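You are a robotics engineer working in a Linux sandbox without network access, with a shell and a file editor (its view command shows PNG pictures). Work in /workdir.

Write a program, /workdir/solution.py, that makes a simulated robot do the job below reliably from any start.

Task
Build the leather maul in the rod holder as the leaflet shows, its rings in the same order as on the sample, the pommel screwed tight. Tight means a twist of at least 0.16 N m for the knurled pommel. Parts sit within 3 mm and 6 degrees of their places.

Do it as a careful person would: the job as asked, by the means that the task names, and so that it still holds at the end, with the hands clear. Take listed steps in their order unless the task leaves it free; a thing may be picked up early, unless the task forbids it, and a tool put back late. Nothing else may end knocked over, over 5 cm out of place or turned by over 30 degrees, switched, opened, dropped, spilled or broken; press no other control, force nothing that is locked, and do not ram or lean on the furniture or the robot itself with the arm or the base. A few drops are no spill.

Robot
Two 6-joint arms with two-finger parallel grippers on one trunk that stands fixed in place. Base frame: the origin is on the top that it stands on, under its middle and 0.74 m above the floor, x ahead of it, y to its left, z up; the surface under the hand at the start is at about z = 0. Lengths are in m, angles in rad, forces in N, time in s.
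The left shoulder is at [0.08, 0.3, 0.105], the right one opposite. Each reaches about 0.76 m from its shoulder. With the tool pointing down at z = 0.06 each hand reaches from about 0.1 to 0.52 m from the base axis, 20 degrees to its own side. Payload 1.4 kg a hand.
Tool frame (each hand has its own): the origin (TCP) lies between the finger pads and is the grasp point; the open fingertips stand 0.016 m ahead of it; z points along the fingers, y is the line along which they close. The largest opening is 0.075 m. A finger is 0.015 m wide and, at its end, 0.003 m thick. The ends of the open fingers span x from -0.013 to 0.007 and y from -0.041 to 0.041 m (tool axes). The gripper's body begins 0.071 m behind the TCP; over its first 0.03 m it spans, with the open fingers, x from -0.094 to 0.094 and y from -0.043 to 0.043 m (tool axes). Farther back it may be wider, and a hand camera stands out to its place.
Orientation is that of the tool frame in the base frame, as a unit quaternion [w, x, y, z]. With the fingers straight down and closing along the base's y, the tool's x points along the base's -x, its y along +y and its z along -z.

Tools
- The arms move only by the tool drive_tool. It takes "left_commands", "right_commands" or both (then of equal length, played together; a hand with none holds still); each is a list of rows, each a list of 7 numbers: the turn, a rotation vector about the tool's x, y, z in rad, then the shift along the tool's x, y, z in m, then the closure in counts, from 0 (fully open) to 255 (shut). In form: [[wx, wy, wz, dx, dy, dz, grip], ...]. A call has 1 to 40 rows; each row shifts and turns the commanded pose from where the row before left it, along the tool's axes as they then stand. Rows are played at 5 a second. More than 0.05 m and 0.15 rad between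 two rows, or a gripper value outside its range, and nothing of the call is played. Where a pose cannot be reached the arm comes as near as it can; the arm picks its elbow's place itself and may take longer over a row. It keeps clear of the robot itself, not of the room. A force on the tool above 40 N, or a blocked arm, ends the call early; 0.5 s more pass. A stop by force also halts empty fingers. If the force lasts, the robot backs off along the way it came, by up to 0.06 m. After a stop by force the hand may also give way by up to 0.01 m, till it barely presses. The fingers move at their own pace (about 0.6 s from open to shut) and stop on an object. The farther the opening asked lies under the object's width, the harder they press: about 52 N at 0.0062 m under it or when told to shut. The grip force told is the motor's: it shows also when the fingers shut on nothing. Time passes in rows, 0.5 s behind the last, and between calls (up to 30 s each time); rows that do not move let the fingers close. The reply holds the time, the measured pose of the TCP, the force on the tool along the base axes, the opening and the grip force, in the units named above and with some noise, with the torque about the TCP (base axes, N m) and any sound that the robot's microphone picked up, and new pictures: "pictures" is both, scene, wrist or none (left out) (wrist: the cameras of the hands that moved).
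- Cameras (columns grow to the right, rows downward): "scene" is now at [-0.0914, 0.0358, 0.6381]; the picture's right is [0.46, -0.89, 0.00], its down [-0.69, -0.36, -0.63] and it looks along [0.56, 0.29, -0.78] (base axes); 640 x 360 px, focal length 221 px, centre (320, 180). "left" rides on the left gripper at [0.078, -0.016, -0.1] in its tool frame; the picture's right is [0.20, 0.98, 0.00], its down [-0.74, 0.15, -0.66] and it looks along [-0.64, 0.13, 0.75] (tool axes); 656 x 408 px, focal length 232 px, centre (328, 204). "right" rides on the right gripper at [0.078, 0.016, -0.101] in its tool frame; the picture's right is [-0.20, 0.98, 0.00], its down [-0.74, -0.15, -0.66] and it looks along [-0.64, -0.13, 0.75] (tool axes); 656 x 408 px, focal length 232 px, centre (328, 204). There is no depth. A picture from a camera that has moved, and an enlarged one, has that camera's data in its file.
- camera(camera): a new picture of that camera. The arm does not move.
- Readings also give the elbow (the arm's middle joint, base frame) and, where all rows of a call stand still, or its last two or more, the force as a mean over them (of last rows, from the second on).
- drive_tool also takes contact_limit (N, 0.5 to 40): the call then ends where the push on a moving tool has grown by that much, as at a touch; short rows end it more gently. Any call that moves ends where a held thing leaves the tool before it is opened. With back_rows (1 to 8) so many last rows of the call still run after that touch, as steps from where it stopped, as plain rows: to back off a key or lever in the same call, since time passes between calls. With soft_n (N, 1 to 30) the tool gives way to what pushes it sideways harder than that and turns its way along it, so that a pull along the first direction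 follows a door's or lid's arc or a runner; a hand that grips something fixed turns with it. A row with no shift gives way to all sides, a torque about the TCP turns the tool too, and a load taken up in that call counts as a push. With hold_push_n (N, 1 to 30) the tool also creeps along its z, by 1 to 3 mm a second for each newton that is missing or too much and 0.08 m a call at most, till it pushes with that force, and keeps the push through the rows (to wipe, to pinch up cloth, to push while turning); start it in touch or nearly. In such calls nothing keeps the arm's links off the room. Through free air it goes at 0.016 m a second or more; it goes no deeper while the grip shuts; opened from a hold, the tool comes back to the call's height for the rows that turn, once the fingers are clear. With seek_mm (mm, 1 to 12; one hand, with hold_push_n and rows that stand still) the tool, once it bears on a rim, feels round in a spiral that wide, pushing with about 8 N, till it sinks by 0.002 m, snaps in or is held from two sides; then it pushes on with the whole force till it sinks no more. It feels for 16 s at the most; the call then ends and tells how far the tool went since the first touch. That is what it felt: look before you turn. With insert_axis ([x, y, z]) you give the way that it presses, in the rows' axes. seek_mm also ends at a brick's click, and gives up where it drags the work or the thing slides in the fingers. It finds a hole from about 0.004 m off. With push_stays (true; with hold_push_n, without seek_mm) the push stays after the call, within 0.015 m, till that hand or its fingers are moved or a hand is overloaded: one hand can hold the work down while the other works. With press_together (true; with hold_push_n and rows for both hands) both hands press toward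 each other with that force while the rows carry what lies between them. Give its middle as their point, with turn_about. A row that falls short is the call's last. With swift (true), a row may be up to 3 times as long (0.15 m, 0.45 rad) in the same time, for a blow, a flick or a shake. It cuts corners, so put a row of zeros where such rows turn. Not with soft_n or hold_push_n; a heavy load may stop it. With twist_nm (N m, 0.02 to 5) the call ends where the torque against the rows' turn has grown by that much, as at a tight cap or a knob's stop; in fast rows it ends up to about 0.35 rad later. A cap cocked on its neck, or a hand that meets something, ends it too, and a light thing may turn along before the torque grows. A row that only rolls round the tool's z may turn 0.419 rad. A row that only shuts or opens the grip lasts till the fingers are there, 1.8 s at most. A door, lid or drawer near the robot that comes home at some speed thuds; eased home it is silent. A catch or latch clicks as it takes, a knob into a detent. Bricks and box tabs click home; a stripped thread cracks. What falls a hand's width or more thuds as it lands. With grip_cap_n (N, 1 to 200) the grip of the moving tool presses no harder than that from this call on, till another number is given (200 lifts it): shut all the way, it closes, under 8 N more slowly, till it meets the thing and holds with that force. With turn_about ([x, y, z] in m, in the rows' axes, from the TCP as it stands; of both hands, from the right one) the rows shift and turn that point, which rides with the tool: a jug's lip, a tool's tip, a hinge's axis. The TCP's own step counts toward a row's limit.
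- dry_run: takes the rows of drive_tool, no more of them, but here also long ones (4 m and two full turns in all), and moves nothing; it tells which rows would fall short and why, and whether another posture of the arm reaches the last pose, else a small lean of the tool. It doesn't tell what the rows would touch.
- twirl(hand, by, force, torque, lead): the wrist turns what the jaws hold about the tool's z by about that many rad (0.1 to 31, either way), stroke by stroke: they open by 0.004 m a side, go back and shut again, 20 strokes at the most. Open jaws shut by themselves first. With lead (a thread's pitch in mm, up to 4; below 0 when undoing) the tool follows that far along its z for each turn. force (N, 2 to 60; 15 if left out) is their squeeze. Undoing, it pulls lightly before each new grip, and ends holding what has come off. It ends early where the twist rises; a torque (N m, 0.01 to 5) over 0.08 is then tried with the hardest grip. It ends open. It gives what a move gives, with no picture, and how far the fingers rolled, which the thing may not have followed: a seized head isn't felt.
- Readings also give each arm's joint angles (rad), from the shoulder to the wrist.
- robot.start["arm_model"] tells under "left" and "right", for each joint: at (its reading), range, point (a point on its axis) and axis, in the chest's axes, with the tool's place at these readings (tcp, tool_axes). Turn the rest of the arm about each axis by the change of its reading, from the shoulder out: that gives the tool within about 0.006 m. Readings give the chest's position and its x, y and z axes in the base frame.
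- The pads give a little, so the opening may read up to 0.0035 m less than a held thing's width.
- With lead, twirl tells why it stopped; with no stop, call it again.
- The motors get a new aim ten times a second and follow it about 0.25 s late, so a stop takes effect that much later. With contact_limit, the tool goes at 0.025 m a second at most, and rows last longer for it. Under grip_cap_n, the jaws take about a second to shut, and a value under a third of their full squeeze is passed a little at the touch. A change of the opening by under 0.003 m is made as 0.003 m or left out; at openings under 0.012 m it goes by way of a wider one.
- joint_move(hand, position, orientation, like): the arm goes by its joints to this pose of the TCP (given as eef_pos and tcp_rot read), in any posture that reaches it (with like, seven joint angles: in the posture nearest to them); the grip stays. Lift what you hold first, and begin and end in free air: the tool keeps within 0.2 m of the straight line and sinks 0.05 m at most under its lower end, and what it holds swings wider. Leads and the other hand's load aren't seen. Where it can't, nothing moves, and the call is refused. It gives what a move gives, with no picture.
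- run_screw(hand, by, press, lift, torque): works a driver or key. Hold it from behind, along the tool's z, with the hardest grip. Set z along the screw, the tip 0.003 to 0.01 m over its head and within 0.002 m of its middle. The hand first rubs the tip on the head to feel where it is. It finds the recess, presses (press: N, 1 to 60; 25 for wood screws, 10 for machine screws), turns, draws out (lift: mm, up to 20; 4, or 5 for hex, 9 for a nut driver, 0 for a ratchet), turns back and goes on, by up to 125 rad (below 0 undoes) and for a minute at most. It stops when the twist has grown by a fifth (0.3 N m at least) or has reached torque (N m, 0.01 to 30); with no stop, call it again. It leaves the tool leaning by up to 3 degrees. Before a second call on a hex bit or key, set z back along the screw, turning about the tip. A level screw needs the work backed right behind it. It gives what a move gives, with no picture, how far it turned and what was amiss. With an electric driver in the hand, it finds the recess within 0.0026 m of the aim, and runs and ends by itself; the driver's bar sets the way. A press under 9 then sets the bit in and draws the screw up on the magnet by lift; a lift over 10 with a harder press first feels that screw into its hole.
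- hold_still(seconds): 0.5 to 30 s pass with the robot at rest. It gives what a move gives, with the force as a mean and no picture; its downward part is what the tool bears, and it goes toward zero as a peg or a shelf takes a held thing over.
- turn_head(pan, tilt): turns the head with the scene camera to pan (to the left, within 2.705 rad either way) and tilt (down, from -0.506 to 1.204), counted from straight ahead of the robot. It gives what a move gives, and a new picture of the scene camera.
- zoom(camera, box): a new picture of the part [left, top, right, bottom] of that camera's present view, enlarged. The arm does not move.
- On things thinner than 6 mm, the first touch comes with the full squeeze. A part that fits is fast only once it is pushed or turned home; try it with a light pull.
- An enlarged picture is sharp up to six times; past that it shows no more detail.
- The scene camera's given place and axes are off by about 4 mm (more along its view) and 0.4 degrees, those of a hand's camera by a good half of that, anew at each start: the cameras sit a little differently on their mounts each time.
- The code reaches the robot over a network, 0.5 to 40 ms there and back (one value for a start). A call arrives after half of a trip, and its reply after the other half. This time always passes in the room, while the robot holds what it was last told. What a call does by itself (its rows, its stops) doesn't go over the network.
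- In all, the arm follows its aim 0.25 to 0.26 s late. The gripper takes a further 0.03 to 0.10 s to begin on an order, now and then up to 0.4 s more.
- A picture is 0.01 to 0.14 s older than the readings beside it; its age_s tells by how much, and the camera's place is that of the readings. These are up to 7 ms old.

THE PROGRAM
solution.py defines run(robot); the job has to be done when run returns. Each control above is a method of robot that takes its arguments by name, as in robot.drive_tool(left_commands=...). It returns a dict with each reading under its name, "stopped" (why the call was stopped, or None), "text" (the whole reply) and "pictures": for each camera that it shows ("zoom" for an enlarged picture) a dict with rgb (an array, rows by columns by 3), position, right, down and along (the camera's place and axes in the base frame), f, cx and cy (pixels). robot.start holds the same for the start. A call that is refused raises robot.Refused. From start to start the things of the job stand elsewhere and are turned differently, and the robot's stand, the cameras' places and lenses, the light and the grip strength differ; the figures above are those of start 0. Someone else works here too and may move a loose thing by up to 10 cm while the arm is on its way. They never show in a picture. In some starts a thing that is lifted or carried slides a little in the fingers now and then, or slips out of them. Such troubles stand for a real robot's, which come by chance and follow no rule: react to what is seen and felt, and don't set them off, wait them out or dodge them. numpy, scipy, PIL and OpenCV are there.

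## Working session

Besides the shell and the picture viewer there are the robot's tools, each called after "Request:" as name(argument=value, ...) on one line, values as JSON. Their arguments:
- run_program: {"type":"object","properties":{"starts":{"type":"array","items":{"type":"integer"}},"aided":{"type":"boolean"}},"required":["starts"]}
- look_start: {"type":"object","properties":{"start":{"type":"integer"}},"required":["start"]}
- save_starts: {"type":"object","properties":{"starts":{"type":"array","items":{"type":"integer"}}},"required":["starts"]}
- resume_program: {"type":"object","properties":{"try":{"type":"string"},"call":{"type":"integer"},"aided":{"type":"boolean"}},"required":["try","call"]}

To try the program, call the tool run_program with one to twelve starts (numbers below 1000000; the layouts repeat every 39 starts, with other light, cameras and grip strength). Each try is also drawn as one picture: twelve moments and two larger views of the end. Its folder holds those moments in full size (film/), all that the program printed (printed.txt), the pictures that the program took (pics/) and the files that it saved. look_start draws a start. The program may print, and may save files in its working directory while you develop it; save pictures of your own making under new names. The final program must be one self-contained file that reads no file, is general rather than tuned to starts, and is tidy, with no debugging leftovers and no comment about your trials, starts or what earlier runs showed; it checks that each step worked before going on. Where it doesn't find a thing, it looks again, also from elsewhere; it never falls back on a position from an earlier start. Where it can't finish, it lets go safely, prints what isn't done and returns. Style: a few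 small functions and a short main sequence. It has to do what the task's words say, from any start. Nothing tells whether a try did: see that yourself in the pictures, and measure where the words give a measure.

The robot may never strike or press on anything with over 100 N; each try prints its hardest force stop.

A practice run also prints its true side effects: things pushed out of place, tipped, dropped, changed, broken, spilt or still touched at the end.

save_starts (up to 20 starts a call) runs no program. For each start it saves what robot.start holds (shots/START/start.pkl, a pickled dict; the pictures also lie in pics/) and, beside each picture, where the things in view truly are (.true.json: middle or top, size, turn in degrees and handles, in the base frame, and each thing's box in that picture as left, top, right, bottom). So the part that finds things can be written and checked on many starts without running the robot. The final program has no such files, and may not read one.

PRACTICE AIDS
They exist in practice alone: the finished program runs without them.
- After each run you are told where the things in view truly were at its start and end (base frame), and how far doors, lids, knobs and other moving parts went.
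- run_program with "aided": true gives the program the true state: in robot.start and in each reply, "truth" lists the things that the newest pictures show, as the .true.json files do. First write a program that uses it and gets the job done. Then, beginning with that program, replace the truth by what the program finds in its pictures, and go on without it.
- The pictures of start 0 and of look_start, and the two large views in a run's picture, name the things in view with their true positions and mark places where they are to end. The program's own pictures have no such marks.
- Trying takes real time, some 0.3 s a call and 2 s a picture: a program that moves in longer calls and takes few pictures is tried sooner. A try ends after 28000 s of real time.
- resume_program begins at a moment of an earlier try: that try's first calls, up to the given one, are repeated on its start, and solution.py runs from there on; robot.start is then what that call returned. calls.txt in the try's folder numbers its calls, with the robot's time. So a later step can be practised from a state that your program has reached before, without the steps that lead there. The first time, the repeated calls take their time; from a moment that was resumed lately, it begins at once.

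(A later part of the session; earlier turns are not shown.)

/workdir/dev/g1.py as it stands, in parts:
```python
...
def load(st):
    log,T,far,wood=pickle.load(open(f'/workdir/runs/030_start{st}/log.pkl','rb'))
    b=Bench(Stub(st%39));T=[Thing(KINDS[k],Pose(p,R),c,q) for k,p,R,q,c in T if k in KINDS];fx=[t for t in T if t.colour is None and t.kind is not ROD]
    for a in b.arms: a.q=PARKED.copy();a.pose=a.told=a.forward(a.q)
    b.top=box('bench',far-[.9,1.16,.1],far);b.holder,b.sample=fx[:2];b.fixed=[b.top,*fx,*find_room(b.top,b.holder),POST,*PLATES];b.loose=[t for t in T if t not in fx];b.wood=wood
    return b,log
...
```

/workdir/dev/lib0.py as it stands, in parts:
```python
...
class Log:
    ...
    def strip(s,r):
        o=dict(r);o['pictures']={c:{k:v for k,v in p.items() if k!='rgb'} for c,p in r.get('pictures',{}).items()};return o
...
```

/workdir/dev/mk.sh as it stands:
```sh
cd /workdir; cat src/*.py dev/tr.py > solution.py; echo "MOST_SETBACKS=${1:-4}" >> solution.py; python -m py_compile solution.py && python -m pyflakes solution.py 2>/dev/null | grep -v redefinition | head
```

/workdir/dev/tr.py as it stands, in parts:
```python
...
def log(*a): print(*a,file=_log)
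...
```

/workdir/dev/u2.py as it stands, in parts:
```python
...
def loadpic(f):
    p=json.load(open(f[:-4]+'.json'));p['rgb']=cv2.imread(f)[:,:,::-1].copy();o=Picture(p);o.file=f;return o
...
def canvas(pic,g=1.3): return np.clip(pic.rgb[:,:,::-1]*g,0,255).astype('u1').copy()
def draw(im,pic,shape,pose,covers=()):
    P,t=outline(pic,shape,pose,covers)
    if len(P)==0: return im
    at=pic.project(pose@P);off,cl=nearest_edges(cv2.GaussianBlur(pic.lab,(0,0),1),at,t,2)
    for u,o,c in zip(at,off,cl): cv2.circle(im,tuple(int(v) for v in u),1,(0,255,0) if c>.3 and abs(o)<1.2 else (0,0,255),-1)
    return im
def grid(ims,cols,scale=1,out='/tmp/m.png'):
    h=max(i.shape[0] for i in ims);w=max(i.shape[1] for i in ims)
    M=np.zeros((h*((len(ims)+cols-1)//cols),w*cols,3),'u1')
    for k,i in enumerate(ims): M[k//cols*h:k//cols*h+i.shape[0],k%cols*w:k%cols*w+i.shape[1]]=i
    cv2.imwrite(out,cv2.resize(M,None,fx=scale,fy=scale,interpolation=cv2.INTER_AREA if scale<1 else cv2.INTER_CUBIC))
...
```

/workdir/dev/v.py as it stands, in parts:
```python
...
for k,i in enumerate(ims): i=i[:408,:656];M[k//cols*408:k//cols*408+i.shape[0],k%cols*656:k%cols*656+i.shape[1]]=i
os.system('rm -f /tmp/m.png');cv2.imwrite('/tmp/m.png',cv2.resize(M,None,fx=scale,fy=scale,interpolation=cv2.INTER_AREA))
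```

Request:
run_program(starts=[165,164,157,158])

```text
start 165: the program ran to its end; ended at 404 s after 275 calls; force stops 0; side effects: none; picture: runs/033_start165/film.png
truly, at the start (base frame, m): rod holder middle [0.31, 0.157, 0.016], turned -90.0 degrees; maul rod middle [0.361, 0.556, 0.114], turned -163.0 degrees; rawhide disc middle [0.254, 0.482, 0.017], turned -90.0 degrees; rawhide disc middle [0.147, 0.404, 0.008], turned -9.0 degrees; rawhide disc middle [0.254, 0.302, 0.017], turned -90.0 degrees; rawhide disc middle [0.301, 0.659, 0.008], turned -67.0 degrees; rawhide disc middle [0.329, 0.347, 0.017], turned -90.0 degrees; brass collar middle [0.449, 0.392, 0.011], turned 128.0 degrees; leather ring middle [0.168, 0.074, 0.005], turned 142.0 degrees; leather ring middle [0.492, -0.145, 0.005], turned -43.0 degrees; leather ring middle [0.375, 0.012, 0.014], turned 69.0 degrees; leather ring middle [0.318, 0.035, 0.014], turned -5.0 degrees; leather ring middle [0.421, -0.25, 0.005], turned 120.0 degrees; leather ring middle [0.24, -0.256, 0.005], turned 156.0 degrees; leather ring middle [0.356, -0.183, 0.014], turned -11.0 degrees; leather ring middle [0.338, -0.047, 0.014], turned 141.0 degrees
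truly, at the end (base frame, m): rod holder middle [0.31, 0.157, 0.016], turned -90.0 degrees; maul rod middle [0.31, 0.157, 0.135], turned 90.0 degrees; rawhide disc middle [0.31, 0.156, 0.077], turned -165.0 degrees; rawhide disc middle [0.147, 0.404, 0.008], turned -9.0 degrees; rawhide disc middle [0.31, 0.156, 0.093], turned -149.0 degrees; rawhide disc middle [0.309, 0.156, 0.045], turned -144.0 degrees; rawhide disc middle [0.31, 0.156, 0.061], turned -137.0 degrees; brass collar middle [0.449, 0.392, 0.011], turned 128.0 degrees; leather ring middle [0.168, 0.074, 0.005], turned 142.0 degrees; leather ring middle [0.492, -0.145, 0.005], turned -43.0 degrees; leather ring middle [0.375, 0.012, 0.014], turned 69.0 degrees; leather ring middle [0.318, 0.035, 0.014], turned -5.0 degrees; leather ring middle [0.421, -0.25, 0.005], turned 120.0 degrees; leather ring middle [0.24, -0.256, 0.005], turned 156.0 degrees; leather ring middle [0.356, -0.183, 0.014], turned -11.0 degrees; leather ring middle [0.338, -0.047, 0.014], turned 141.0 degrees
Setback: the rod's hexagon cannot be turned to the socket.
Setback: stopped in row 6 (left hand): the held thing left the tool; the commanded pose is now the measured one.
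Setback: the rawhide disc is out of reach.
Setback: the rawhide disc is out of reach.
Not done: 5 of 19 parts are in place, and the pommel is not tight.

start 164: the program ran to its end; ended at 289 s after 190 calls; force stops 0; side effects: none; picture: runs/033_start164/film.png
truly, at the start (base frame, m): rod holder middle [0.31, 0.057, 0.016], turned -90.0 degrees; maul rod middle [0.389, 0.483, 0.114], turned 26.0 degrees; rawhide disc middle [0.296, 0.393, 0.017], turned -149.0 degrees; rawhide disc middle [0.195, 0.359, 0.013], turned -15.0 degrees; rawhide disc middle [0.254, 0.202, 0.017], turned -90.0 degrees; rawhide disc middle [0.547, 0.499, 0.008], turned 161.0 degrees; rawhide disc middle [0.329, 0.247, 0.017], turned -90.0 degrees; brass collar middle [0.483, 0.283, 0.005], turned -171.0 degrees; leather ring middle [0.169, -0.031, 0.005], turned 9.0 degrees; leather ring middle [0.352, -0.354, 0.005], turned -32.0 degrees; leather ring middle [0.269, -0.353, 0.005], turned -110.0 degrees; leather ring middle [0.431, -0.045, 0.014], turned 174.0 degrees; leather ring middle [0.289, -0.194, 0.014], turned 89.0 degrees; leather ring middle [0.278, -0.128, 0.014], turned 174.0 degrees; leather ring middle [0.256, -0.253, 0.014], turned -110.0 degrees; leather ring middle [0.182, -0.199, 0.005], turned 166.0 degrees
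truly, at the end (base frame, m): rod holder middle [0.31, 0.057, 0.016], turned -90.0 degrees; maul rod middle [0.31, 0.057, 0.135], turned -31.0 degrees; rawhide disc middle [0.309, 0.057, 0.077], turned 151.0 degrees; rawhide disc middle [0.195, 0.359, 0.013], turned -15.0 degrees; rawhide disc middle [0.31, 0.058, 0.061], turned -130.0 degrees; rawhide disc middle [0.31, 0.057, 0.045], turned 106.0 degrees; rawhide disc middle [0.268, 0.199, 0.017], turned -88.0 degrees; brass collar middle [0.483, 0.283, 0.005], turned -171.0 degrees; leather ring middle [0.169, -0.031, 0.005], turned 9.0 degrees; leather ring middle [0.352, -0.354, 0.005], turned -32.0 degrees; leather ring middle [0.269, -0.353, 0.005], turned -110.0 degrees; leather ring middle [0.431, -0.045, 0.014], turned 174.0 degrees; leather ring middle [0.289, -0.194, 0.014], turned 89.0 degrees; leather ring middle [0.278, -0.128, 0.014], turned 174.0 degrees; leather ring middle [0.256, -0.253, 0.014], turned -110.0 degrees; leather ring middle [0.182, -0.199, 0.005], turned 166.0 degrees
Setback: the rawhide disc is not in its place.
Setback: the rawhide disc is not in its place.
Setback: the rawhide disc is not in its place.
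Setback: the rawhide disc is not where it was.
Not done: 1 of 19 parts are in place, and the pommel is not tight.

start 157: the program ran to its end; ended at 502 s after 341 calls; force stops 0; side effects: none; picture: runs/033_start157/film.png
truly, at the start (base frame, m): rod holder middle [0.31, -0.143, 0.016], turned -90.0 degrees; maul rod middle [0.181, 0.225, 0.114], turned 19.0 degrees; rawhide disc middle [0.437, 0.228, 0.015], turned 137.0 degrees; rawhide disc middle [0.121, 0.087, 0.008], turned -174.0 degrees; rawhide disc middle [0.254, 0.002, 0.017], turned -90.0 degrees; rawhide disc middle [0.329, 0.137, 0.017], turned -90.0 degrees; rawhide disc middle [0.329, 0.047, 0.017], turned -90.0 degrees; brass collar middle [0.309, 0.226, 0.012], turned -179.0 degrees; leather ring middle [0.34, -0.318, 0.014], turned 16.0 degrees; leather ring middle [0.343, -0.551, 0.005], turned 160.0 degrees; leather ring middle [0.15, -0.197, 0.005], turned -155.0 degrees; leather ring middle [0.452, -0.113, 0.005], turned 27.0 degrees; leather ring middle [0.232, -0.567, 0.005], turned -178.0 degrees; leather ring middle [0.213, -0.278, 0.011], turned 31.0 degrees; leather ring middle [0.354, -0.474, 0.014], turned 65.0 degrees; leather ring middle [0.391, -0.401, 0.014], turned -102.0 degrees
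truly, at the end (base frame, m): rod holder middle [0.31, -0.143, 0.016], turned -90.0 degrees; maul rod middle [0.31, -0.143, 0.135], turned 32.0 degrees; rawhide disc middle [0.31, -0.143, 0.109], turned 17.0 degrees; rawhide disc middle [0.31, -0.144, 0.077], turned 143.0 degrees; rawhide disc middle [0.311, -0.143, 0.093], turned -112.0 degrees; rawhide disc middle [0.31, -0.143, 0.061], turned -105.0 degrees; rawhide disc middle [0.31, -0.143, 0.045], turned -106.0 degrees; brass collar middle [0.286, 0.025, 0.014], turned -132.0 degrees; leather ring middle [0.34, -0.318, 0.014], turned 16.0 degrees; leather ring middle [0.343, -0.551, 0.005], turned 160.0 degrees; leather ring middle [0.15, -0.197, 0.005], turned -155.0 degrees; leather ring middle [0.452, -0.113, 0.005], turned 27.0 degrees; leather ring middle [0.232, -0.567, 0.005], turned -178.0 degrees; leather ring middle [0.213, -0.278, 0.011], turned 31.0 degrees; leather ring middle [0.246, -0.476, 0.014], turned -33.0 degrees; leather ring middle [0.354, -0.474, 0.014], turned 65.0 degrees
Setback: stopped in row 6 (right hand): the held thing left the tool; the commanded pose is now the measured one.
Setback: the brass collar is not in the fingers.
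Setback: stopped in row 3 (left hand): the held thing left the tool; the commanded pose is now the measured one.
Setback: the brass collar is not in the fingers.
Not done: 6 of 19 parts are in place, and the pommel is not tight.

start 158: the program ran to its end; ended at 106 s after 77 calls; force stops 0; side effects: none; picture: runs/033_start158/film.png
truly, at the start (base frame, m): rod holder middle [0.31, 0.157, 0.016], turned -90.0 degrees; maul rod middle [0.404, 0.486, 0.125], turned -90.0 degrees; rawhide disc middle [0.28, 0.516, 0.017], turned 102.0 degrees; rawhide disc middle [0.288, 0.434, 0.017], turned -80.0 degrees; rawhide disc middle [0.161, -0.03, 0.008], turned -16.0 degrees; rawhide disc middle [0.493, 0.642, 0.008], turned 174.0 degrees; rawhide disc middle [0.329, 0.347, 0.017], turned -90.0 degrees; brass collar middle [0.401, 0.419, 0.014], turned 88.0 degrees; leather ring middle [0.112, -0.112, 0.005], turned -72.0 degrees; leather ring middle [0.335, 0.026, 0.014], turned 70.0 degrees; leather ring middle [0.254, -0.196, 0.014], turned 180.0 degrees; leather ring middle [0.407, 0.109, 0.005], turned 84.0 degrees; leather ring middle [0.439, 0.219, 0.005], turned 172.0 degrees; leather ring middle [0.498, -0.177, 0.005], turned 138.0 degrees; leather ring middle [0.291, -0.118, 0.014], turned -135.0 degrees; leather ring middle [0.175, -0.109, 0.005], turned 166.0 degrees
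truly, at the end (base frame, m): rod holder middle [0.31, 0.157, 0.016], turned -90.0 degrees; maul rod middle [0.31, 0.157, 0.135], turned -151.0 degrees; rawhide disc middle [0.28, 0.516, 0.017], turned 102.0 degrees; rawhide disc middle [0.288, 0.434, 0.017], turned -80.0 degrees; rawhide disc middle [0.161, -0.03, 0.008], turned -16.0 degrees; rawhide disc middle [0.493, 0.642, 0.008], turned 174.0 degrees; rawhide disc middle [0.329, 0.347, 0.017], turned -90.0 degrees; brass collar middle [0.401, 0.419, 0.014], turned 88.0 degrees; leather ring middle [0.112, -0.112, 0.005], turned -72.0 degrees; leather ring middle [0.335, 0.026, 0.014], turned 70.0 degrees; leather ring middle [0.254, -0.196, 0.014], turned 180.0 degrees; leather ring middle [0.407, 0.109, 0.005], turned 84.0 degrees; leather ring middle [0.439, 0.219, 0.005], turned 172.0 degrees; leather ring middle [0.498, -0.177, 0.005], turned 138.0 degrees; leather ring middle [0.291, -0.118, 0.014], turned -135.0 degrees; leather ring middle [0.175, -0.109, 0.005], turned 166.0 degrees
Setback: the rod is not in its place.
Setback: the socket is not in sight.
Setback: the socket is not in sight.
Setback: the socket is not in sight.
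Not done: 0 of 19 parts are in place, and the pommel is not tight.
```

```bash
cd /workdir
cat > dev/rp.py <<'E'
from u2 import *
def dec(o):
    if isinstance(o,list): return [dec(x) for x in o]
    if isinstance(o,dict):
        c=globals()[o['@']];return c(**{k:(v if k=='profile' else dec(v)) for k,v in o.items() if k!='@'})
    return o
def rdir(a): r,st=a.split('_');return glob.glob(f'/workdir/runs/{int(r):03d}*_start{st}*')[0]
def fits(d):
    f=open(d+'/fits.pkl','rb');o=[]
    while 1:
        try: o.append(pickle.load(f))
        except Exception: return o
def picmap(d,_c={}):
    if d not in _c:
        zs=[int(l.split()[0]) for l in open(d+'/calls.txt') if l.split()[-1]=='zoom'];fs=sorted(glob.glob(d+'/pics/*zoom.png'),key=lambda f:int(os.path.basename(f).split('_')[0]))
        _c[d]=dict(zip(zs[::-1],fs[::-1]))
    return _c[d]
def pic_of(d,call): return loadpic(picmap(d)[call])
def args(F):
    a=dec(F['args']);a[3]=tuple(a[3]) if isinstance(a[3],list) else a[3];return a
E
cat > dev/w.py <<'E'
from rp import *
cols,scale=int(sys.argv[1]),float(sys.argv[2]);ims=[]
for a in sys.argv[3:]:
    r,ns=a.split(':');d=rdir(r);FF=fits(d)
    for n in ns.split(','):
        raw=n[0]=='r';n=int(n.strip('r'));p=pic_of(d,n);im=canvas(p);L=[F for F in FF if F['call']==n]
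        L=[max((F for F in L if F['name']==k),key=lambda F:F['q']) for k in dict.fromkeys(F['name'] for F in L)]
        for F in L*(not raw): A=args(F);draw(im,p,A[0],dec(F['pose']),A[5])
        cv2.putText(im,f'{r}:{n} '+' '.join('%.2f'%F['q'] for F in L),(4,20),0,.7,(255,255,0),2);ims.append(im)
os.system('rm -f /tmp/m.png');grid(ims,cols,scale)
E
cut -c1-170 runs/033_start165/log.txt | sed 's/  */ /g' | head -120
```

```text
 fit #14 s ring_order sample q0.62 d [-0.02 -0.08 0. ] tilt 0.0
 survey #14 ['black', 'red', 'black', 'brown', 'tan', 'tan', 'brown', 'black', 'red', 'black'] 
 red [ 312 -260 0] 0.87; disc [254 301 9] 0.84; red [ 489 -143 0] 0.84; collar [446 390 6] 0.83 tilt19; disc [254 480 9] 0.82; disc [328 346 9] 0.82; tan
STEP 0 rod None #14 sim 14 real 71
 PICK left [360.45 553.7 0. ] lean 62 heading 59 [68.87 0. 40.62]
 travel #15 left [327.8 496.3 110.1] [-1.36 0.97 2.32]
 fit #16 l locate rod q0.78 d [ 7.09 12.69 15.97] tilt 3.4
 glide #17 [1.78 1.38 4.48] [0.3, -0.7, 0.1]
 fit #18 l locate rod q0.57 d [-0.07 0.8 -0.43] tilt 1.2
 glide #19 [0.94 0.18 1.15] [-0.9, -0.7, -0.3]
 nudge #22 [-0.07 -0.11 1.78]
 glide #23 [-1.24 0.47 -4.11] [-0.4, -0.6, 1.1]
 jaws #24 0.0092
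 glide #25 [-0.7 -0.7 2.2] [1.9, -0.8, -3.3]
 fit #26 l see_held rod q0.61 d [-1.97 -2.21 -2.55] tilt 1.8
 fit #26 l see_held rod q0.61 d [-2.01 -2.25 -2.55] tilt 1.8
 fit #26 l see_held rod q0.61 d [-2.04 -2.25 -2.54] tilt 1.8
 fit #26 l see_held rod q0.57 d [-1.67 -1.64 -2.66] tilt 1.5
 travel #27 left [307.8 160.3 159.7] [-0.23 -1.4 -1.56]
 fit #28 l see_held rod q0.64 d [-0.61 -0.6 0.12] tilt 0.3
 fit #28 l see_held rod q0.69 d [-0.72 -0.45 0.16] tilt 0.4
 fit #28 l see_held rod q0.69 d [-0.74 -0.44 0.18] tilt 0.4
 fit #28 l see_held rod q0.69 d [-0.65 -0.51 0.13] tilt 0.4
 glide #29 [-1.12 -2.13 0.7 ] [0.4, -0.2, -1.9]
 fit #30 l see_held rod q0.66 d [0.03 0.05 0.21] tilt 0.1
 fit #30 l seat_rod holder q0.74 d [ 3.48 -11.36 12.76] tilt 3.6
 nudge #33 [-0.45 0.08 0.11]
 fit #34 l see_held rod q0.68 d [ 0.06 -0.15 0.11] tilt 0.1
 fit #34 l seat_rod holder q0.72 d [-0.14 0.44 0.46] tilt 0.1
 nudge #37 [ 0.38 0.17 -0.11]
 fit #38 l see_held rod q0.70 d [-0.16 0.39 0.09] tilt 0.1
 fit #38 l seat_rod holder q0.63 d [0.15 0.21 0.45] tilt 0.0
 NOTE #39 drive_tool ['the left tool went since the first touch: [-0.0028, 0.0023, -0.0006]']
 press #40 [309.6 154.2 127.6]
 fit #41 l see_held rod q0.68 d [-6.67 7.49 -1.46] tilt 7.2
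TROUBLE #41 the rod has not gone into the socket
 glide #42 [-2.72 0.27 -1.8 ] [0.6, -0.8, -4.4]
 fit #43 l see_held rod q0.63 d [-0.21 0.03 -0.06] tilt 0.1
 fit #43 l see_held rod q0.67 d [-0.27 0.13 -0.04] tilt 0.0
 fit #43 l see_held rod q0.67 d [-0.28 0.14 -0.03] tilt 0.0
 fit #43 l see_held rod q0.68 d [-0.23 0.05 -0.05] tilt 0.1
TROUBLE #43 the rod's hexagon cannot be turned to the socket
PRINT Setback: the rod's hexagon cannot be turned to the socket.
 fit #44 l see_held rod q0.64 d [ 0.11 -0.13 0.06] tilt 0.1
 fit #44 l see_held rod q0.68 d [-0. 0.02 0.11] tilt 0.0
 fit #44 l see_held rod q0.68 d [-0.03 0.04 0.13] tilt 0.0
 fit #44 l see_held rod q0.69 d [ 0.01 -0.02 0.11] tilt 0.0
 travel #45 left [176.9 631.6 138.3] [ 0.76 -2.73 -2.36]
 fit #46 l see_held rod q0.46 d [-0.32 0.71 -0.05] tilt 0.2
 fit #46 l see_held rod q0.52 d [-0.63 0.37 0.02] tilt 0.1
 fit #46 l see_held rod q0.52 d [-0.62 0.39 0.01] tilt 0.1
 fit #46 l see_held rod q0.48 d [-0.41 0.58 -0.03] tilt 0.2
 glide #47 [ 0.09 -0.97 -2.96] [0.5, -0.6, -1.8]
 nudge #49 [-2.71 -2.78 -4.8 ]
 press #51 [180.1 634.6 98.4]
 jaws #52 0.0355
 glide #53 [ 2.32 -1.95 -3.17] [0.2, -0.9, 0.1]
 travel #54 left [316.4 255.8 585.5] [ 0.95 1.14 -0.06]
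 fit #55 s landed rod q0.24 d [ -1.59 3.54 -14.83] tilt 0.0
 landed #55 False
 fit #65 s ring_order sample q0.62 d [-0.09 -0.17 0. ] tilt 0.0
 survey #65 ['black', 'red', 'black', 'brown', 'tan', 'tan', 'brown', 'black', 'red', 'black'] 
 red [ 312 -260 0] 0.86; disc [254 301 9] 0.84; red [ 489 -143 0] 0.84; collar [446 390 6] 0.83 tilt19; disc [254 480 9] 0.82; disc [328 346 9] 0.82; tan
STEP 0 rod None #65 sim 111 real 199
 PICK left [185.68 624.34 0. ] lean 62 heading 45 [68.87 0. 40.62]
 travel #66 left [138.8 578. 110.8] [1.12 0.21 2.15]
 fit #67 l locate rod q0.77 d [-5.74 17.91 16.59] tilt 2.0
 glide #68 [-0.95 3.7 4.76] [-0.4, -1.4, -0.4]
 fit #69 l locate rod q0.61 d [ 1.41 -0.84 0. ] tilt 0.4
 glide #70 [-0.14 0.56 1.21] [-0.6, 1.5, 0.3]
 nudge #72 [-0.22 -0.54 0.17]
 glide #73 [ 0.01 -0.88 -1.09] [0.1, 0.2, 0.3]
 jaws #74 0.0095
 glide #75 [-0.9 0.9 2.5] [2.0, 0.2, -2.9]
 fit #76 l see_held rod q0.60 d [-1.01 -2.11 0.34] tilt 0.6
 fit #76 l see_held rod q0.60 d [-1.02 -2.09 0.34] tilt 0.6
 fit #76 l see_held rod q0.60 d [-0.98 -2.03 0.32] tilt 0.6
 fit #76 l see_held rod q0.55 d [-0.74 -1.81 0.23] tilt 0.5
 travel #77 left [305.6 152.3 149. ] [1.77 3.94 6.47]
 fit #78 l see_held rod q0.65 d [ 0.69 -0.18 0.09] tilt 0.2
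 fit #78 l see_held rod q0.71 d [ 0.51 -0.28 0.15] tilt 0.2
 fit #78 l see_held rod q0.71 d [ 0.47 -0.25 0.16] tilt 0.1
 fit #78 l see_held rod q0.72 d [ 0.47 -0.25 0.17] tilt 0.1
 glide #79 [-0.23 1.34 0.4 ] [0.6, 1.0, -2.2]
 fit #80 l see_held rod q0.69 d [-0.12 0.25 0.29] tilt 0.0
 fit #80 l seat_rod holder q0.41 d [-3.26 6.31 14.06] tilt 4.2
 nudge #85 [-0.14 -0.05 1.24]
 fit #86 l see_held rod q0.62 d [-0.16 -0.5 0.05] tilt 0.1
 fit #86 l seat_rod holder q0.36 d [-0.17 0.92 1.15] tilt 0.1
 nudge #89 [ 0.02 -0.11 0.84]
 fit #90 l see_held rod q0.63 d [-0.01 0.2 -0.2 ] tilt 0.0
 fit #90 l seat_rod holder q0.35 d [-0.14 0.35 -0.22] tilt 0.1
 NOTE #91 drive_tool ['the left tool went since the first touch: [-0.0031, 0.0002, 0.0004]']
 press #92 [299.9 165.8 121.4]
 fit #93 l see_held rod q0.64 d [-6.56 -0.56 -0.74] tilt 5.4
TROUBLE #93 the rod has not gone into the socket
 glide #94 [-0.93 -2.56 0.5 ] [-1.0, 1.6, -4.1]
 fit #95 l see_held rod q0.60 d [-0.63 -0.74 0.39] tilt 0.1
 fit #95 l see_held rod q0.66 d [-0.97 -0.94 0.52] tilt 0.2
 fit #95 l see_held rod q0.66 d [-0.91 -0.91 0.48] tilt 0.2
 fit #95 l see_held rod q0.67 d [-0.9 -0.89 0.48] tilt 0.2
 travel #96 left [310.2 160.4 156.1] [-1.82 -1.93 -1.59]
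 fit #97 l see_held rod q0.63 d [ 0.46 -0.6 0.23] tilt 0.0
 fit #97 l see_held rod q0.67 d [ 0.28 -0.42 0.29] tilt 0.0
 fit #97 l see_held rod q0.67 d [ 0.27 -0.4 0.3 ] tilt 0.1
 fit #97 l see_held rod q0.67 d [ 0.28 -0.4 0.3 ] tilt 0.0
 glide #98 [-0.31 -0.02 1.92] [1.7, 0.1, -1.7]
 fit #99 l see_held rod q0.66 d [-0.56 -0. 0.07] tilt 0.1
 fit #99 l seat_rod holder q0.69 d [ 2.25 -10.66 14.99] tilt 2.8
 nudge #103 [-0.04 -0.11 -0.5 ]
 fit #104 l see_held rod q0.62 d [ 0.43 0.08 -0.21] tilt 0.0
 fit #104 l seat_rod holder q0.65 d [0.61 0.61 0.11] tilt 0.4
 nudge #105 [ 0.05 -0. 0.57]
 fit #106 l see_held rod q0.66 d [-0.07 0.25 0.31] tilt 0.1
 fit #106 l seat_rod holder q0.65 d [-0.21 0.22 0.4 ] tilt 0.2
 NOTE #107 drive_tool ['the left tool went since the first touch: [0.0009, -0.0028, -0.0067]', 'stopped in row 3 (left hand): it sank and bears again, or is held from tw
 press #108 [312.6 145.3 117.9]
 fit #109 l see_held rod q0.41 d [ 1.68 0.87 -2.11] tilt 1.4
 jaws #110 0.0355
 glide #111 [-0.45 -2.15 1.51] [-1.9, -2.3, -1.5]
```

```bash
cd /workdir; for s in 165 164 157 158; do echo == $s; grep -E "STEP|TROUBLE|landed|END|REFUSED" runs/033_start$s/log.txt | grep -v "^  landed" | cut -c1-120 | sed 's/  */ /g'; done; cat /tmp/d5.out /tmp/d8.out
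```

```text
== 165
STEP 0 rod None #14 sim 14 real 71
TROUBLE #41 the rod has not gone into the socket
TROUBLE #43 the rod's hexagon cannot be turned to the socket
 fit #55 s landed rod q0.24 d [ -1.59 3.54 -14.83] tilt 0.0
STEP 0 rod None #65 sim 111 real 199
TROUBLE #93 the rod has not gone into the socket
 fit #112 s landed rod q0.67 d [ 1.13 0.76 -1.14] tilt 0.0
STEP 1 rawhide disc None #112 sim 208 real 292
TROUBLE #124 stopped in row 6 (left hand): the held thing left the tool; the commanded pose is now the measured one
 fit #127 s landed disc q0.37 d [-0.91 -0.34 -9.82] tilt 0.0
STEP 1 rawhide disc None #136 sim 233 real 332
 fit #172 s landed disc q0.81 d [ 2.2 1.83 -2.12] tilt 0.0
STEP 2 rawhide disc None #172 sim 292 real 388
 fit #206 s landed disc q0.74 d [ 2.17 0.34 -1.49] tilt 0.0
STEP 3 rawhide disc None #206 sim 327 real 433
 fit #234 s landed disc q0.66 d [ 2.75 0.6 -2.35] tilt 0.0
STEP 4 rawhide disc None #234 sim 359 real 471
 fit #262 s landed disc q0.66 d [ 3.37 0.94 -2.55] tilt 0.0
STEP 5 rawhide disc None #262 sim 391 real 510
TROUBLE #262 the rawhide disc is out of reach
 fit #266 s landed disc q0.66 d [ 2.9 0.78 -18.08] tilt 0.0
STEP 5 rawhide disc None #275 sim 403 real 540
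TROUBLE #275 the rawhide disc is out of reach
END #275 sim 403 real 540
== 164
STEP 0 rod None #14 sim 14 real 68
 fit #46 s landed rod q0.61 d [ 1.62 0.72 -0.85] tilt 0.0
STEP 1 rawhide disc None #46 sim 76 real 121
 fit #78 s landed disc q0.80 d [-2.53 -0.48 5.86] tilt 0.0
 fit #81 s landed disc q0.80 d [-2.43 -0.46 5.73] tilt 0.0
TROUBLE #81 the rawhide disc is not in its place
 fit #82 s landed disc q0.80 d [-2.45 -0.47 5.75] tilt 0.0
STEP 1 rawhide disc None #91 sim 132 real 197
 fit #123 s landed disc q0.67 d [-2.41 0.66 20.2 ] tilt 0.0
 fit #126 s landed disc q0.68 d [-2.35 0.67 20.11] tilt 0.0
TROUBLE #126 the rawhide disc is not in its place
 fit #127 s landed disc q0.67 d [-2.35 0.67 20.1 ] tilt 0.0
STEP 1 rawhide disc None #136 sim 195 real 273
TROUBLE #149 the rawhide disc from the side cannot be made out
 fit #174 s landed disc q0.00 d [0. 0. 0.] tilt 0.0
 fit #177 s landed disc q0.38 d [-0.3 0.09 1.61] tilt 0.0
TROUBLE #177 the rawhide disc is not in its place
 fit #178 s landed disc q0.38 d [-0.2 0.11 1.42] tilt 0.0
STEP 1 rawhide disc None #187 sim 267 real 367
TROUBLE #189 the rawhide disc is not where it was
END #190 sim 290 real 383
== 157
STEP 0 rod None #14 sim 14 real 70
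 fit #46 s landed rod q0.71 d [ 1.9 -0.89 -2.67] tilt 0.0
STEP 1 rawhide disc None #46 sim 80 real 127
 fit #77 s landed disc q0.84 d [ 0.52 -0.68 0.4 ] tilt 0.0
STEP 2 rawhide disc None #77 sim 124 real 176
 fit #115 s landed disc q0.73 d [ 0.83 -0.01 0.32] tilt 0.0
STEP 3 rawhide disc None #115 sim 169 real 225
 fit #146 s landed disc q0.64 d [ 0.79 -0.61 -0.61] tilt 0.0
STEP 4 rawhide disc None #146 sim 211 real 274
TROUBLE #156 stopped in row 6 (right hand): the held thing left the tool; the commanded pose is now the measured one
 fit #159 s landed disc q0.63 d [ 0.4 -0.45 -16.01] tilt 0.0
STEP 4 rawhide disc None #168 sim 237 real 316
TROUBLE #181 the rawhide disc from the side cannot be made out
 fit #212 s landed disc q0.57 d [-0.01 -0.74 0.88] tilt 0.0
STEP 5 rawhide disc None #212 sim 300 real 390
 fit #265 s landed disc q0.60 d [ 0.38 -0.23 0.37] tilt 0.0
STEP 6 brass collar None #265 sim 374 real 469
TROUBLE #272 the brass collar is not in the fingers
 fit #278 s landed collar q0.18 d [-0.55 0.15 -7.47] tilt 0.0
STEP 6 brass collar None #287 sim 400 real 505
TROUBLE #296 stopped in row 3 (left hand): the held thing left the tool; the commanded pose is now the measured one
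 fit #299 s landed collar q0.18 d [-0.54 0.12 -7.49] tilt 0.0
STEP 6 brass collar None #308 sim 433 real 545
TROUBLE #338 the brass collar is not in the fingers
END #341 sim 502 real 599
== 158
STEP 0 rod None #14 sim 14 real 67
 fit #45 s landed rod q0.61 d [ 2.77 2.03 -4.31] tilt 0.0
 fit #47 s landed rod q0.60 d [ 2.98 2.08 -4.5 ] tilt 0.0
TROUBLE #47 the rod is not in its place
 fit #48 s landed rod q0.61 d [ 2.92 2.1 -4.46] tilt 0.0
TROUBLE #57 the socket is not in sight
 fit #58 s landed rod q0.61 d [ 2.89 2.08 -4.44] tilt 0.0
TROUBLE #67 the socket is not in sight
 fit #68 s landed rod q0.61 d [ 2.9 2.08 -4.43] tilt 0.0
TROUBLE #77 the socket is not in sight
END #77 sim 105 real 168
0 disc .69/.57 ring .67/.5 sher .69/.46
1 disc .74/.48 ring .79/.5
2 sher .69/.41 tand 0/0
3 ring .72/.69 sher .74/.4
4 M[ 29. -244. .] .40 ring .63/.48 sher .66/.4 
 !rawhide disc [.118 .422 .008] tilt 0: rawhide disc [ 93. -25. 8.] tilt 18 q0.79
5 disc .68/.66 ring .7/.5 sher .71/.39
6 ring .63/.53 
 !rawhide disc [.142 .377 .008] tilt 0: rawhide disc [-14. 122. .] tilt 0 q0.74
7 disc .67/.64 ring .7/.51 sher .71/.42
8 disc .71/.69 ring .68/.39
9 disc .62/.51 ring .73/.47 sher .63/.42
10 disc .66/.64 sher .71/.49
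11 ring .72/.49 sher .73/.41
12 disc .58/.57 ring .72/.53 sher .68/.64
13 ring .69/.53 sher .74/.39 mmel .74/.51 
 !rawhide disc [.147 .386 .008] tilt 0: rawhide disc [106. -83. 9.] tilt 0 q0.80
14 disc .78/.7 sher .69/.42 
 !leather ring [.147 -.305 .005] tilt 0: leather ring [-9. 82. .] tilt 0 q0.80
15 disc .69/.65 ring .71/.44 sher .73/.4
16 disc .71/.39 ring .75/.52 sher .69/.39
17 disc .65/.65 ring .73/.53 sher .71/.42 tand 0/0
18 disc .74/.69 sher .7/.42
19 ring .74/.4 sher .69/.41 mmel .82/.54
20 M[ 29. -224. .] .59 disc .74/.68 ring .68/.42 sher .71/.52
21 disc .65/.58 sher .7/.4
22 disc .74/.71 sher .74/.42
23 sher .74/.41 tand .77/.6
24 disc .67/.66 ring .66/.46 sher .62/.47
25 sher .73/.42 mmel .62/.46
26 disc .71/.64 ring .74/.55 sher .73/.41
27 ring .78/.6 sher .71/.46
28 ring .76/.59 sher .73/.43
29 disc .78/.65 sher .72/.39
30 M[ 16. 231. .] .40 disc .78/.77 ring .54/.42 sher .79/.42 
 !leather ring [.143 -.377 .005] tilt 0: leather ring [ 87. 137. 5.] tilt 24 q0.74
31 disc .69/.65 llar 0/0 sher .66/.41 
 !brass collar [.134 .403 .005] tilt 0: rawhide disc [118. 31. 12.] tilt 0 q0.75
32 disc .73/.71 ring .71/.42
33 sher .73/.43
34 disc .68/.56 ring .71/.56
35 ring .72/.5 sher .67/.42
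36 disc 0/0 sher .67/.45 
 !rawhide disc [.035 .454 .008] tilt 0: rawhide disc [125. -8. 7.] tilt 13 q0.79
37 disc .68/.59 ring .75/.48 sher .74/.41
38 sher .67/.4
3 q0.57 [ 2. 4. -2.] tilt 95/95 10s
7 q0.30 [-591. -291. -17.] tilt 105/96 10s
10 q0.52 [ 1. 1. -4.] tilt 97/96 9s
18 q0.56 [ 336. -620. 2.] tilt 95/96 9s
26 q0.67 [-1. 2. 1.] tilt 95/96 10s
30 q0.70 [-4. -1. -1.] tilt 0/3 2s
31 q0.78 [ 173. -468. -10.] tilt 92/90 9s
35 q0.50 [4. 4. 1.] tilt 94/95 9s
36 q0.51 [ 3. -1. -3.] tilt 96/96 9s
```

```bash
cd /workdir; s=157; awk '/STEP 6/{f=1} f' runs/033_start$s/log.txt | grep -vE "^    [a-z]+ \[" | cut -c1-130 | sed 's/  */ /g' | head -75; grep -B12 "TROUBLE #181" runs/033_start157/log.txt | cut -c1-120| sed 's/  */ /g'; grep -B7 "TROUBLE #149" runs/033_start164/log.txt | cut -c1-120| sed 's/  */ /g'; grep -B12 "TROUBLE #124" runs/033_start165/log.txt | cut -c1-120| sed 's/  */ /g'
```

```text
STEP 6 brass collar None #265 sim 374 real 469
 PICK left [312.57 223.9 7.15] lean 24 heading 7 [ 6.36 0. 17.15]
 travel #266 left [308.5 228.1 81.2] [ 0.87 -0.28 -1.47]
 fit #267 l locate collar q0.80 d [-4.89 6.11 -9.15] tilt 4.3
 glide #268 [1.45 0.82 1.22] [0.5, -1.6, 0.8]
 fit #269 l locate collar q0.74 d [ 1.52 -0.75 0.99] tilt 0.4
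 glide #270 [ 0.79 -0.3 1.09] [1.3, -1.8, -1.3]
 nudge #270 [ 0.82 -0.34 -1.41]
 glide #271 [-0.21 0.4 -6.11] [-1.7, 1.9, 7.0]
 jaws #272 0.0
TROUBLE #272 the brass collar is not in the fingers
PRINT Setback: the brass collar is not in the fingers.
 jaws #273 0.0506
 glide #274 [0.95 0.02 0.62] [-1.7, 0.1, -0.6]
 glide #275 [-0.98 -0.75 1.91] [0.5, -0.5, -0.3]
 travel #276 left [313.4 257. 590.2] [ 4.25 -0.36 -4.94]
 travel #277 right [ 316.4 -258.9 588.2] [ 1.36 2.17 -2.91]
 fit #278 s landed collar q0.18 d [-0.55 0.15 -7.47] tilt 0.0
 landed #278 False
 survey #287 ['black', 'red', 'black', 'brown', 'tan', 'tan', 'brown', 'black', 'red', 'black'] 
STEP 6 brass collar None #287 sim 400 real 505
 PICK left [304.14 219.52 8.28] lean 52 heading -59 [ 6.36 0. 17.15]
 travel #288 left [299.3 230.6 75.4] [ 1.69 -1.54 3.12]
 fit #289 l locate collar q0.81 d [ 4.8 -7.33 -3.96] tilt 1.2
 glide #290 [ 2.03 -0.64 2.48] [1.2, 0.1, -0.2]
 fit #291 l locate collar q0.78 d [ 0.62 1.38 -0.17] tilt 0.1
 glide #292 [0.95 0.22 1.73] [0.1, 0.0, -1.4]
 nudge #292 [ 0.96 0.24 -0.75]
 glide #293 [-0.25 -0.28 -3.87] [-3.2, 3.9, 5.1]
 jaws #294 0.0376
 NOTE #295 drive_tool ['stopped in row 3 (left hand): the held thing left the tool; the commanded pose is now the measured one']
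TROUBLE #296 stopped in row 3 (left hand): the held thing left the tool; the commanded pose is now the measured one
PRINT Setback: stopped in row 3 (left hand): the held thing left the tool; the commanded pose is now the measured one.
 jaws #297 0.0504
 travel #298 left [311. 255.2 589.2] [ 6.65 1.44 -3.94]
 fit #299 s landed collar q0.18 d [-0.54 0.12 -7.49] tilt 0.0
 landed #299 False
 survey #308 ['black', 'red', 'black', 'brown', 'tan', 'tan', 'brown', 'black', 'red', 'black'] 
STEP 6 brass collar None #308 sim 433 real 545
 PICK left [299.6 224.41 7.15] lean 41 heading -50 [ 6.25 0. 16.97]
 travel #309 left [294.6 231.8 75.4] [ 2.67 -0.61 3.33]
 fit #310 l locate collar q0.80 d [ 3.03 -4.12 -6.91] tilt 2.1
 glide #311 [ 2.05 -0.23 1.32] [-0.4, -0.5, -1.0]
 fit #312 l locate collar q0.82 d [1.05 1.13 0.32] tilt 0.0
 glide #313 [ 2.38 -0.59 1.04] [-2.2, -0.2, 2.6]
 nudge #316 [ 2.48 -0.18 -1.33]
 glide #317 [ 2.18 -0.19 -6.26] [-3.6, 4.1, 10.8]
 jaws #318 0.0385
 glide #319 [0. 0.1 1.4] [1.3, 0.6, -0.4]
 fit #320 l see_held collar q0.82 d [-1.42 0.19 -2.57] tilt 0.5
 travel #321 left [264.1 1.1 83.6] [ 5.26 -0.04 0.7 ]
 fit #322 l see_held collar q0.85 d [-0.7 1.3 0.27] tilt 0.2
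 glide #323 [ 0.42 -2.09 0.35] [-0.2, 1.1, -0.5]
 nudge #323 [ 0.52 -2.18 -1.66]
 press #325 [273.2 -3.5 21.3]
 jaws #326 0.068
 glide #327 [-0.5 0.9 1.8] [2.2, -1.5, 1.1]
 PICK right [270. 0. 9.] lean 45 heading 60 [ 6.59 0. 17.41]
 travel #328 left [314.4 259.1 587.3] [ 3.25 -2.46 -2.04]
 travel #329 right [264.1 -10.3 79.2] [2.07 3.67 1.77]
 fit #330 r locate collar q0.81 d [ -3.08 -21.86 -8.37] tilt 2.6
 glide #331 [-0.62 6.39 0.74] [-2.2, -1.2, 0.3]
 fit #332 r locate collar q0.73 d [-0.59 2.36 -0.6 ] tilt 0.2
 glide #333 [-2.16 5.06 -0.25] [-0.3, -0.7, -0.6]
 nudge #336 [-0.52 1.28 -0.22]
 glide #337 [-1.86 1.76 -3.15] [-0.3, 0.3, 0.6]
 jaws #338 0.0
TROUBLE #338 the brass collar is not in the fingers
PRINT Setback: the brass collar is not in the fingers.
 jaws #339 0.0497
 glide #340 [-0.52 3.49 1.24] [-2.5, -2.2, -1.6]
 travel #341 right [ 312. -260.1 594.6] [ 5.76 3.37 -9.31]
PRINT Not done: 6 of 19 parts are in place, and the pommel is not tight.
END #341 sim 502 real 599
 fit #172 r locate disc q0.72 d [ 0.43 1.49 -0.19] tilt 0.1
 glide #173 [0.96 1.3 1.62] [-1.1, -2.0, -0.5]
 nudge #174 [0.23 0.12 0.87]
 glide #175 [-0.34 -0.3 -1.28] [-0.9, 0.1, 0.3]
 jaws #176 0.0513
 glide #177 [-0.3 1.2 0.7] [-0.3, -0.7, -0.1]
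 travel #178 right [ 309.7 -148.3 311. ] [-1.97 2.53 -3.03]
 travel #179 left [231.6 5.6 312.3] [-1.93 -0.3 7.7 ]
 fit #180 r see_held disc q0.75 d [0.2 0.44 0.94] tilt 0.4
 fit #180 r look tip q0.46 d [ 12.89 -16.23 6.93] tilt 5.2
 fit #181 l from_side tip q0.79 d [ 0.73 7.83 -30.69] tilt 1.5
 fit #181 l from_side disc q0.01 d [-0.03 0.22 0.01] tilt 0.2
TROUBLE #181 the rawhide disc from the side cannot be made out
 glide #145 [ 0.3 0.5 -0.9] [0.1, -2.6, -0.7]
 travel #146 left [302. 58.9 307.4] [1.34 3.48 0.57]
 travel #147 right [212.8 -77.6 314.6] [ 1.54 -0.8 5.38]
 fit #148 l see_held disc q0.77 d [-0.4 1.59 2.21] tilt 0.2
 fit #148 l look tip q0.81 d [ 3.27 -4.14 4.72] tilt 1.5
 fit #149 r from_side tip q0.52 d [-14.57 26.07 22.8 ] tilt 1.4
 fit #149 r from_side disc q0.03 d [-1.69 -0.93 0.61] tilt 0.7
TROUBLE #149 the rawhide disc from the side cannot be made out
 landed #112 True
STEP 1 rawhide disc None #112 sim 208 real 292
 PICK left [300.85 655.37 0. ] lean 40 heading 45 [ 7.75 0. 18.82]
 travel #113 left [293.3 648.3 71.9] [3.18 2.72 2.5 ]
 fit #114 l locate disc q0.76 d [ 2.26 17.35 11.46] tilt 2.7
 glide #115 [1.26 2.31 0.46] [-1.0, -1.6, -1.0]
 fit #116 l locate disc q0.73 d [-1.46 0.26 0.07] tilt 0.1
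 glide #117 [-0.22 -0.5 -2.07] [0.7, 0.4, 0.9]
 nudge #120 [ 0.09 -0.22 -1.74]
 glide #121 [ 0.28 0.2 -0.37] [0.8, -0.2, 1.4]
 jaws #122 0.0512
 NOTE #123 drive_tool ['stopped in row 6 (left hand): the held thing left the tool; the commanded pose is now the measu
TROUBLE #124 stopped in row 6 (left hand): the held thing left the tool; the commanded pose is now the measured one
```

```bash
cd /workdir/dev; python w.py 3 .7 33_157:269,312,320,332,180,181 33_164:148,149,189
```

```text
(no output)
```

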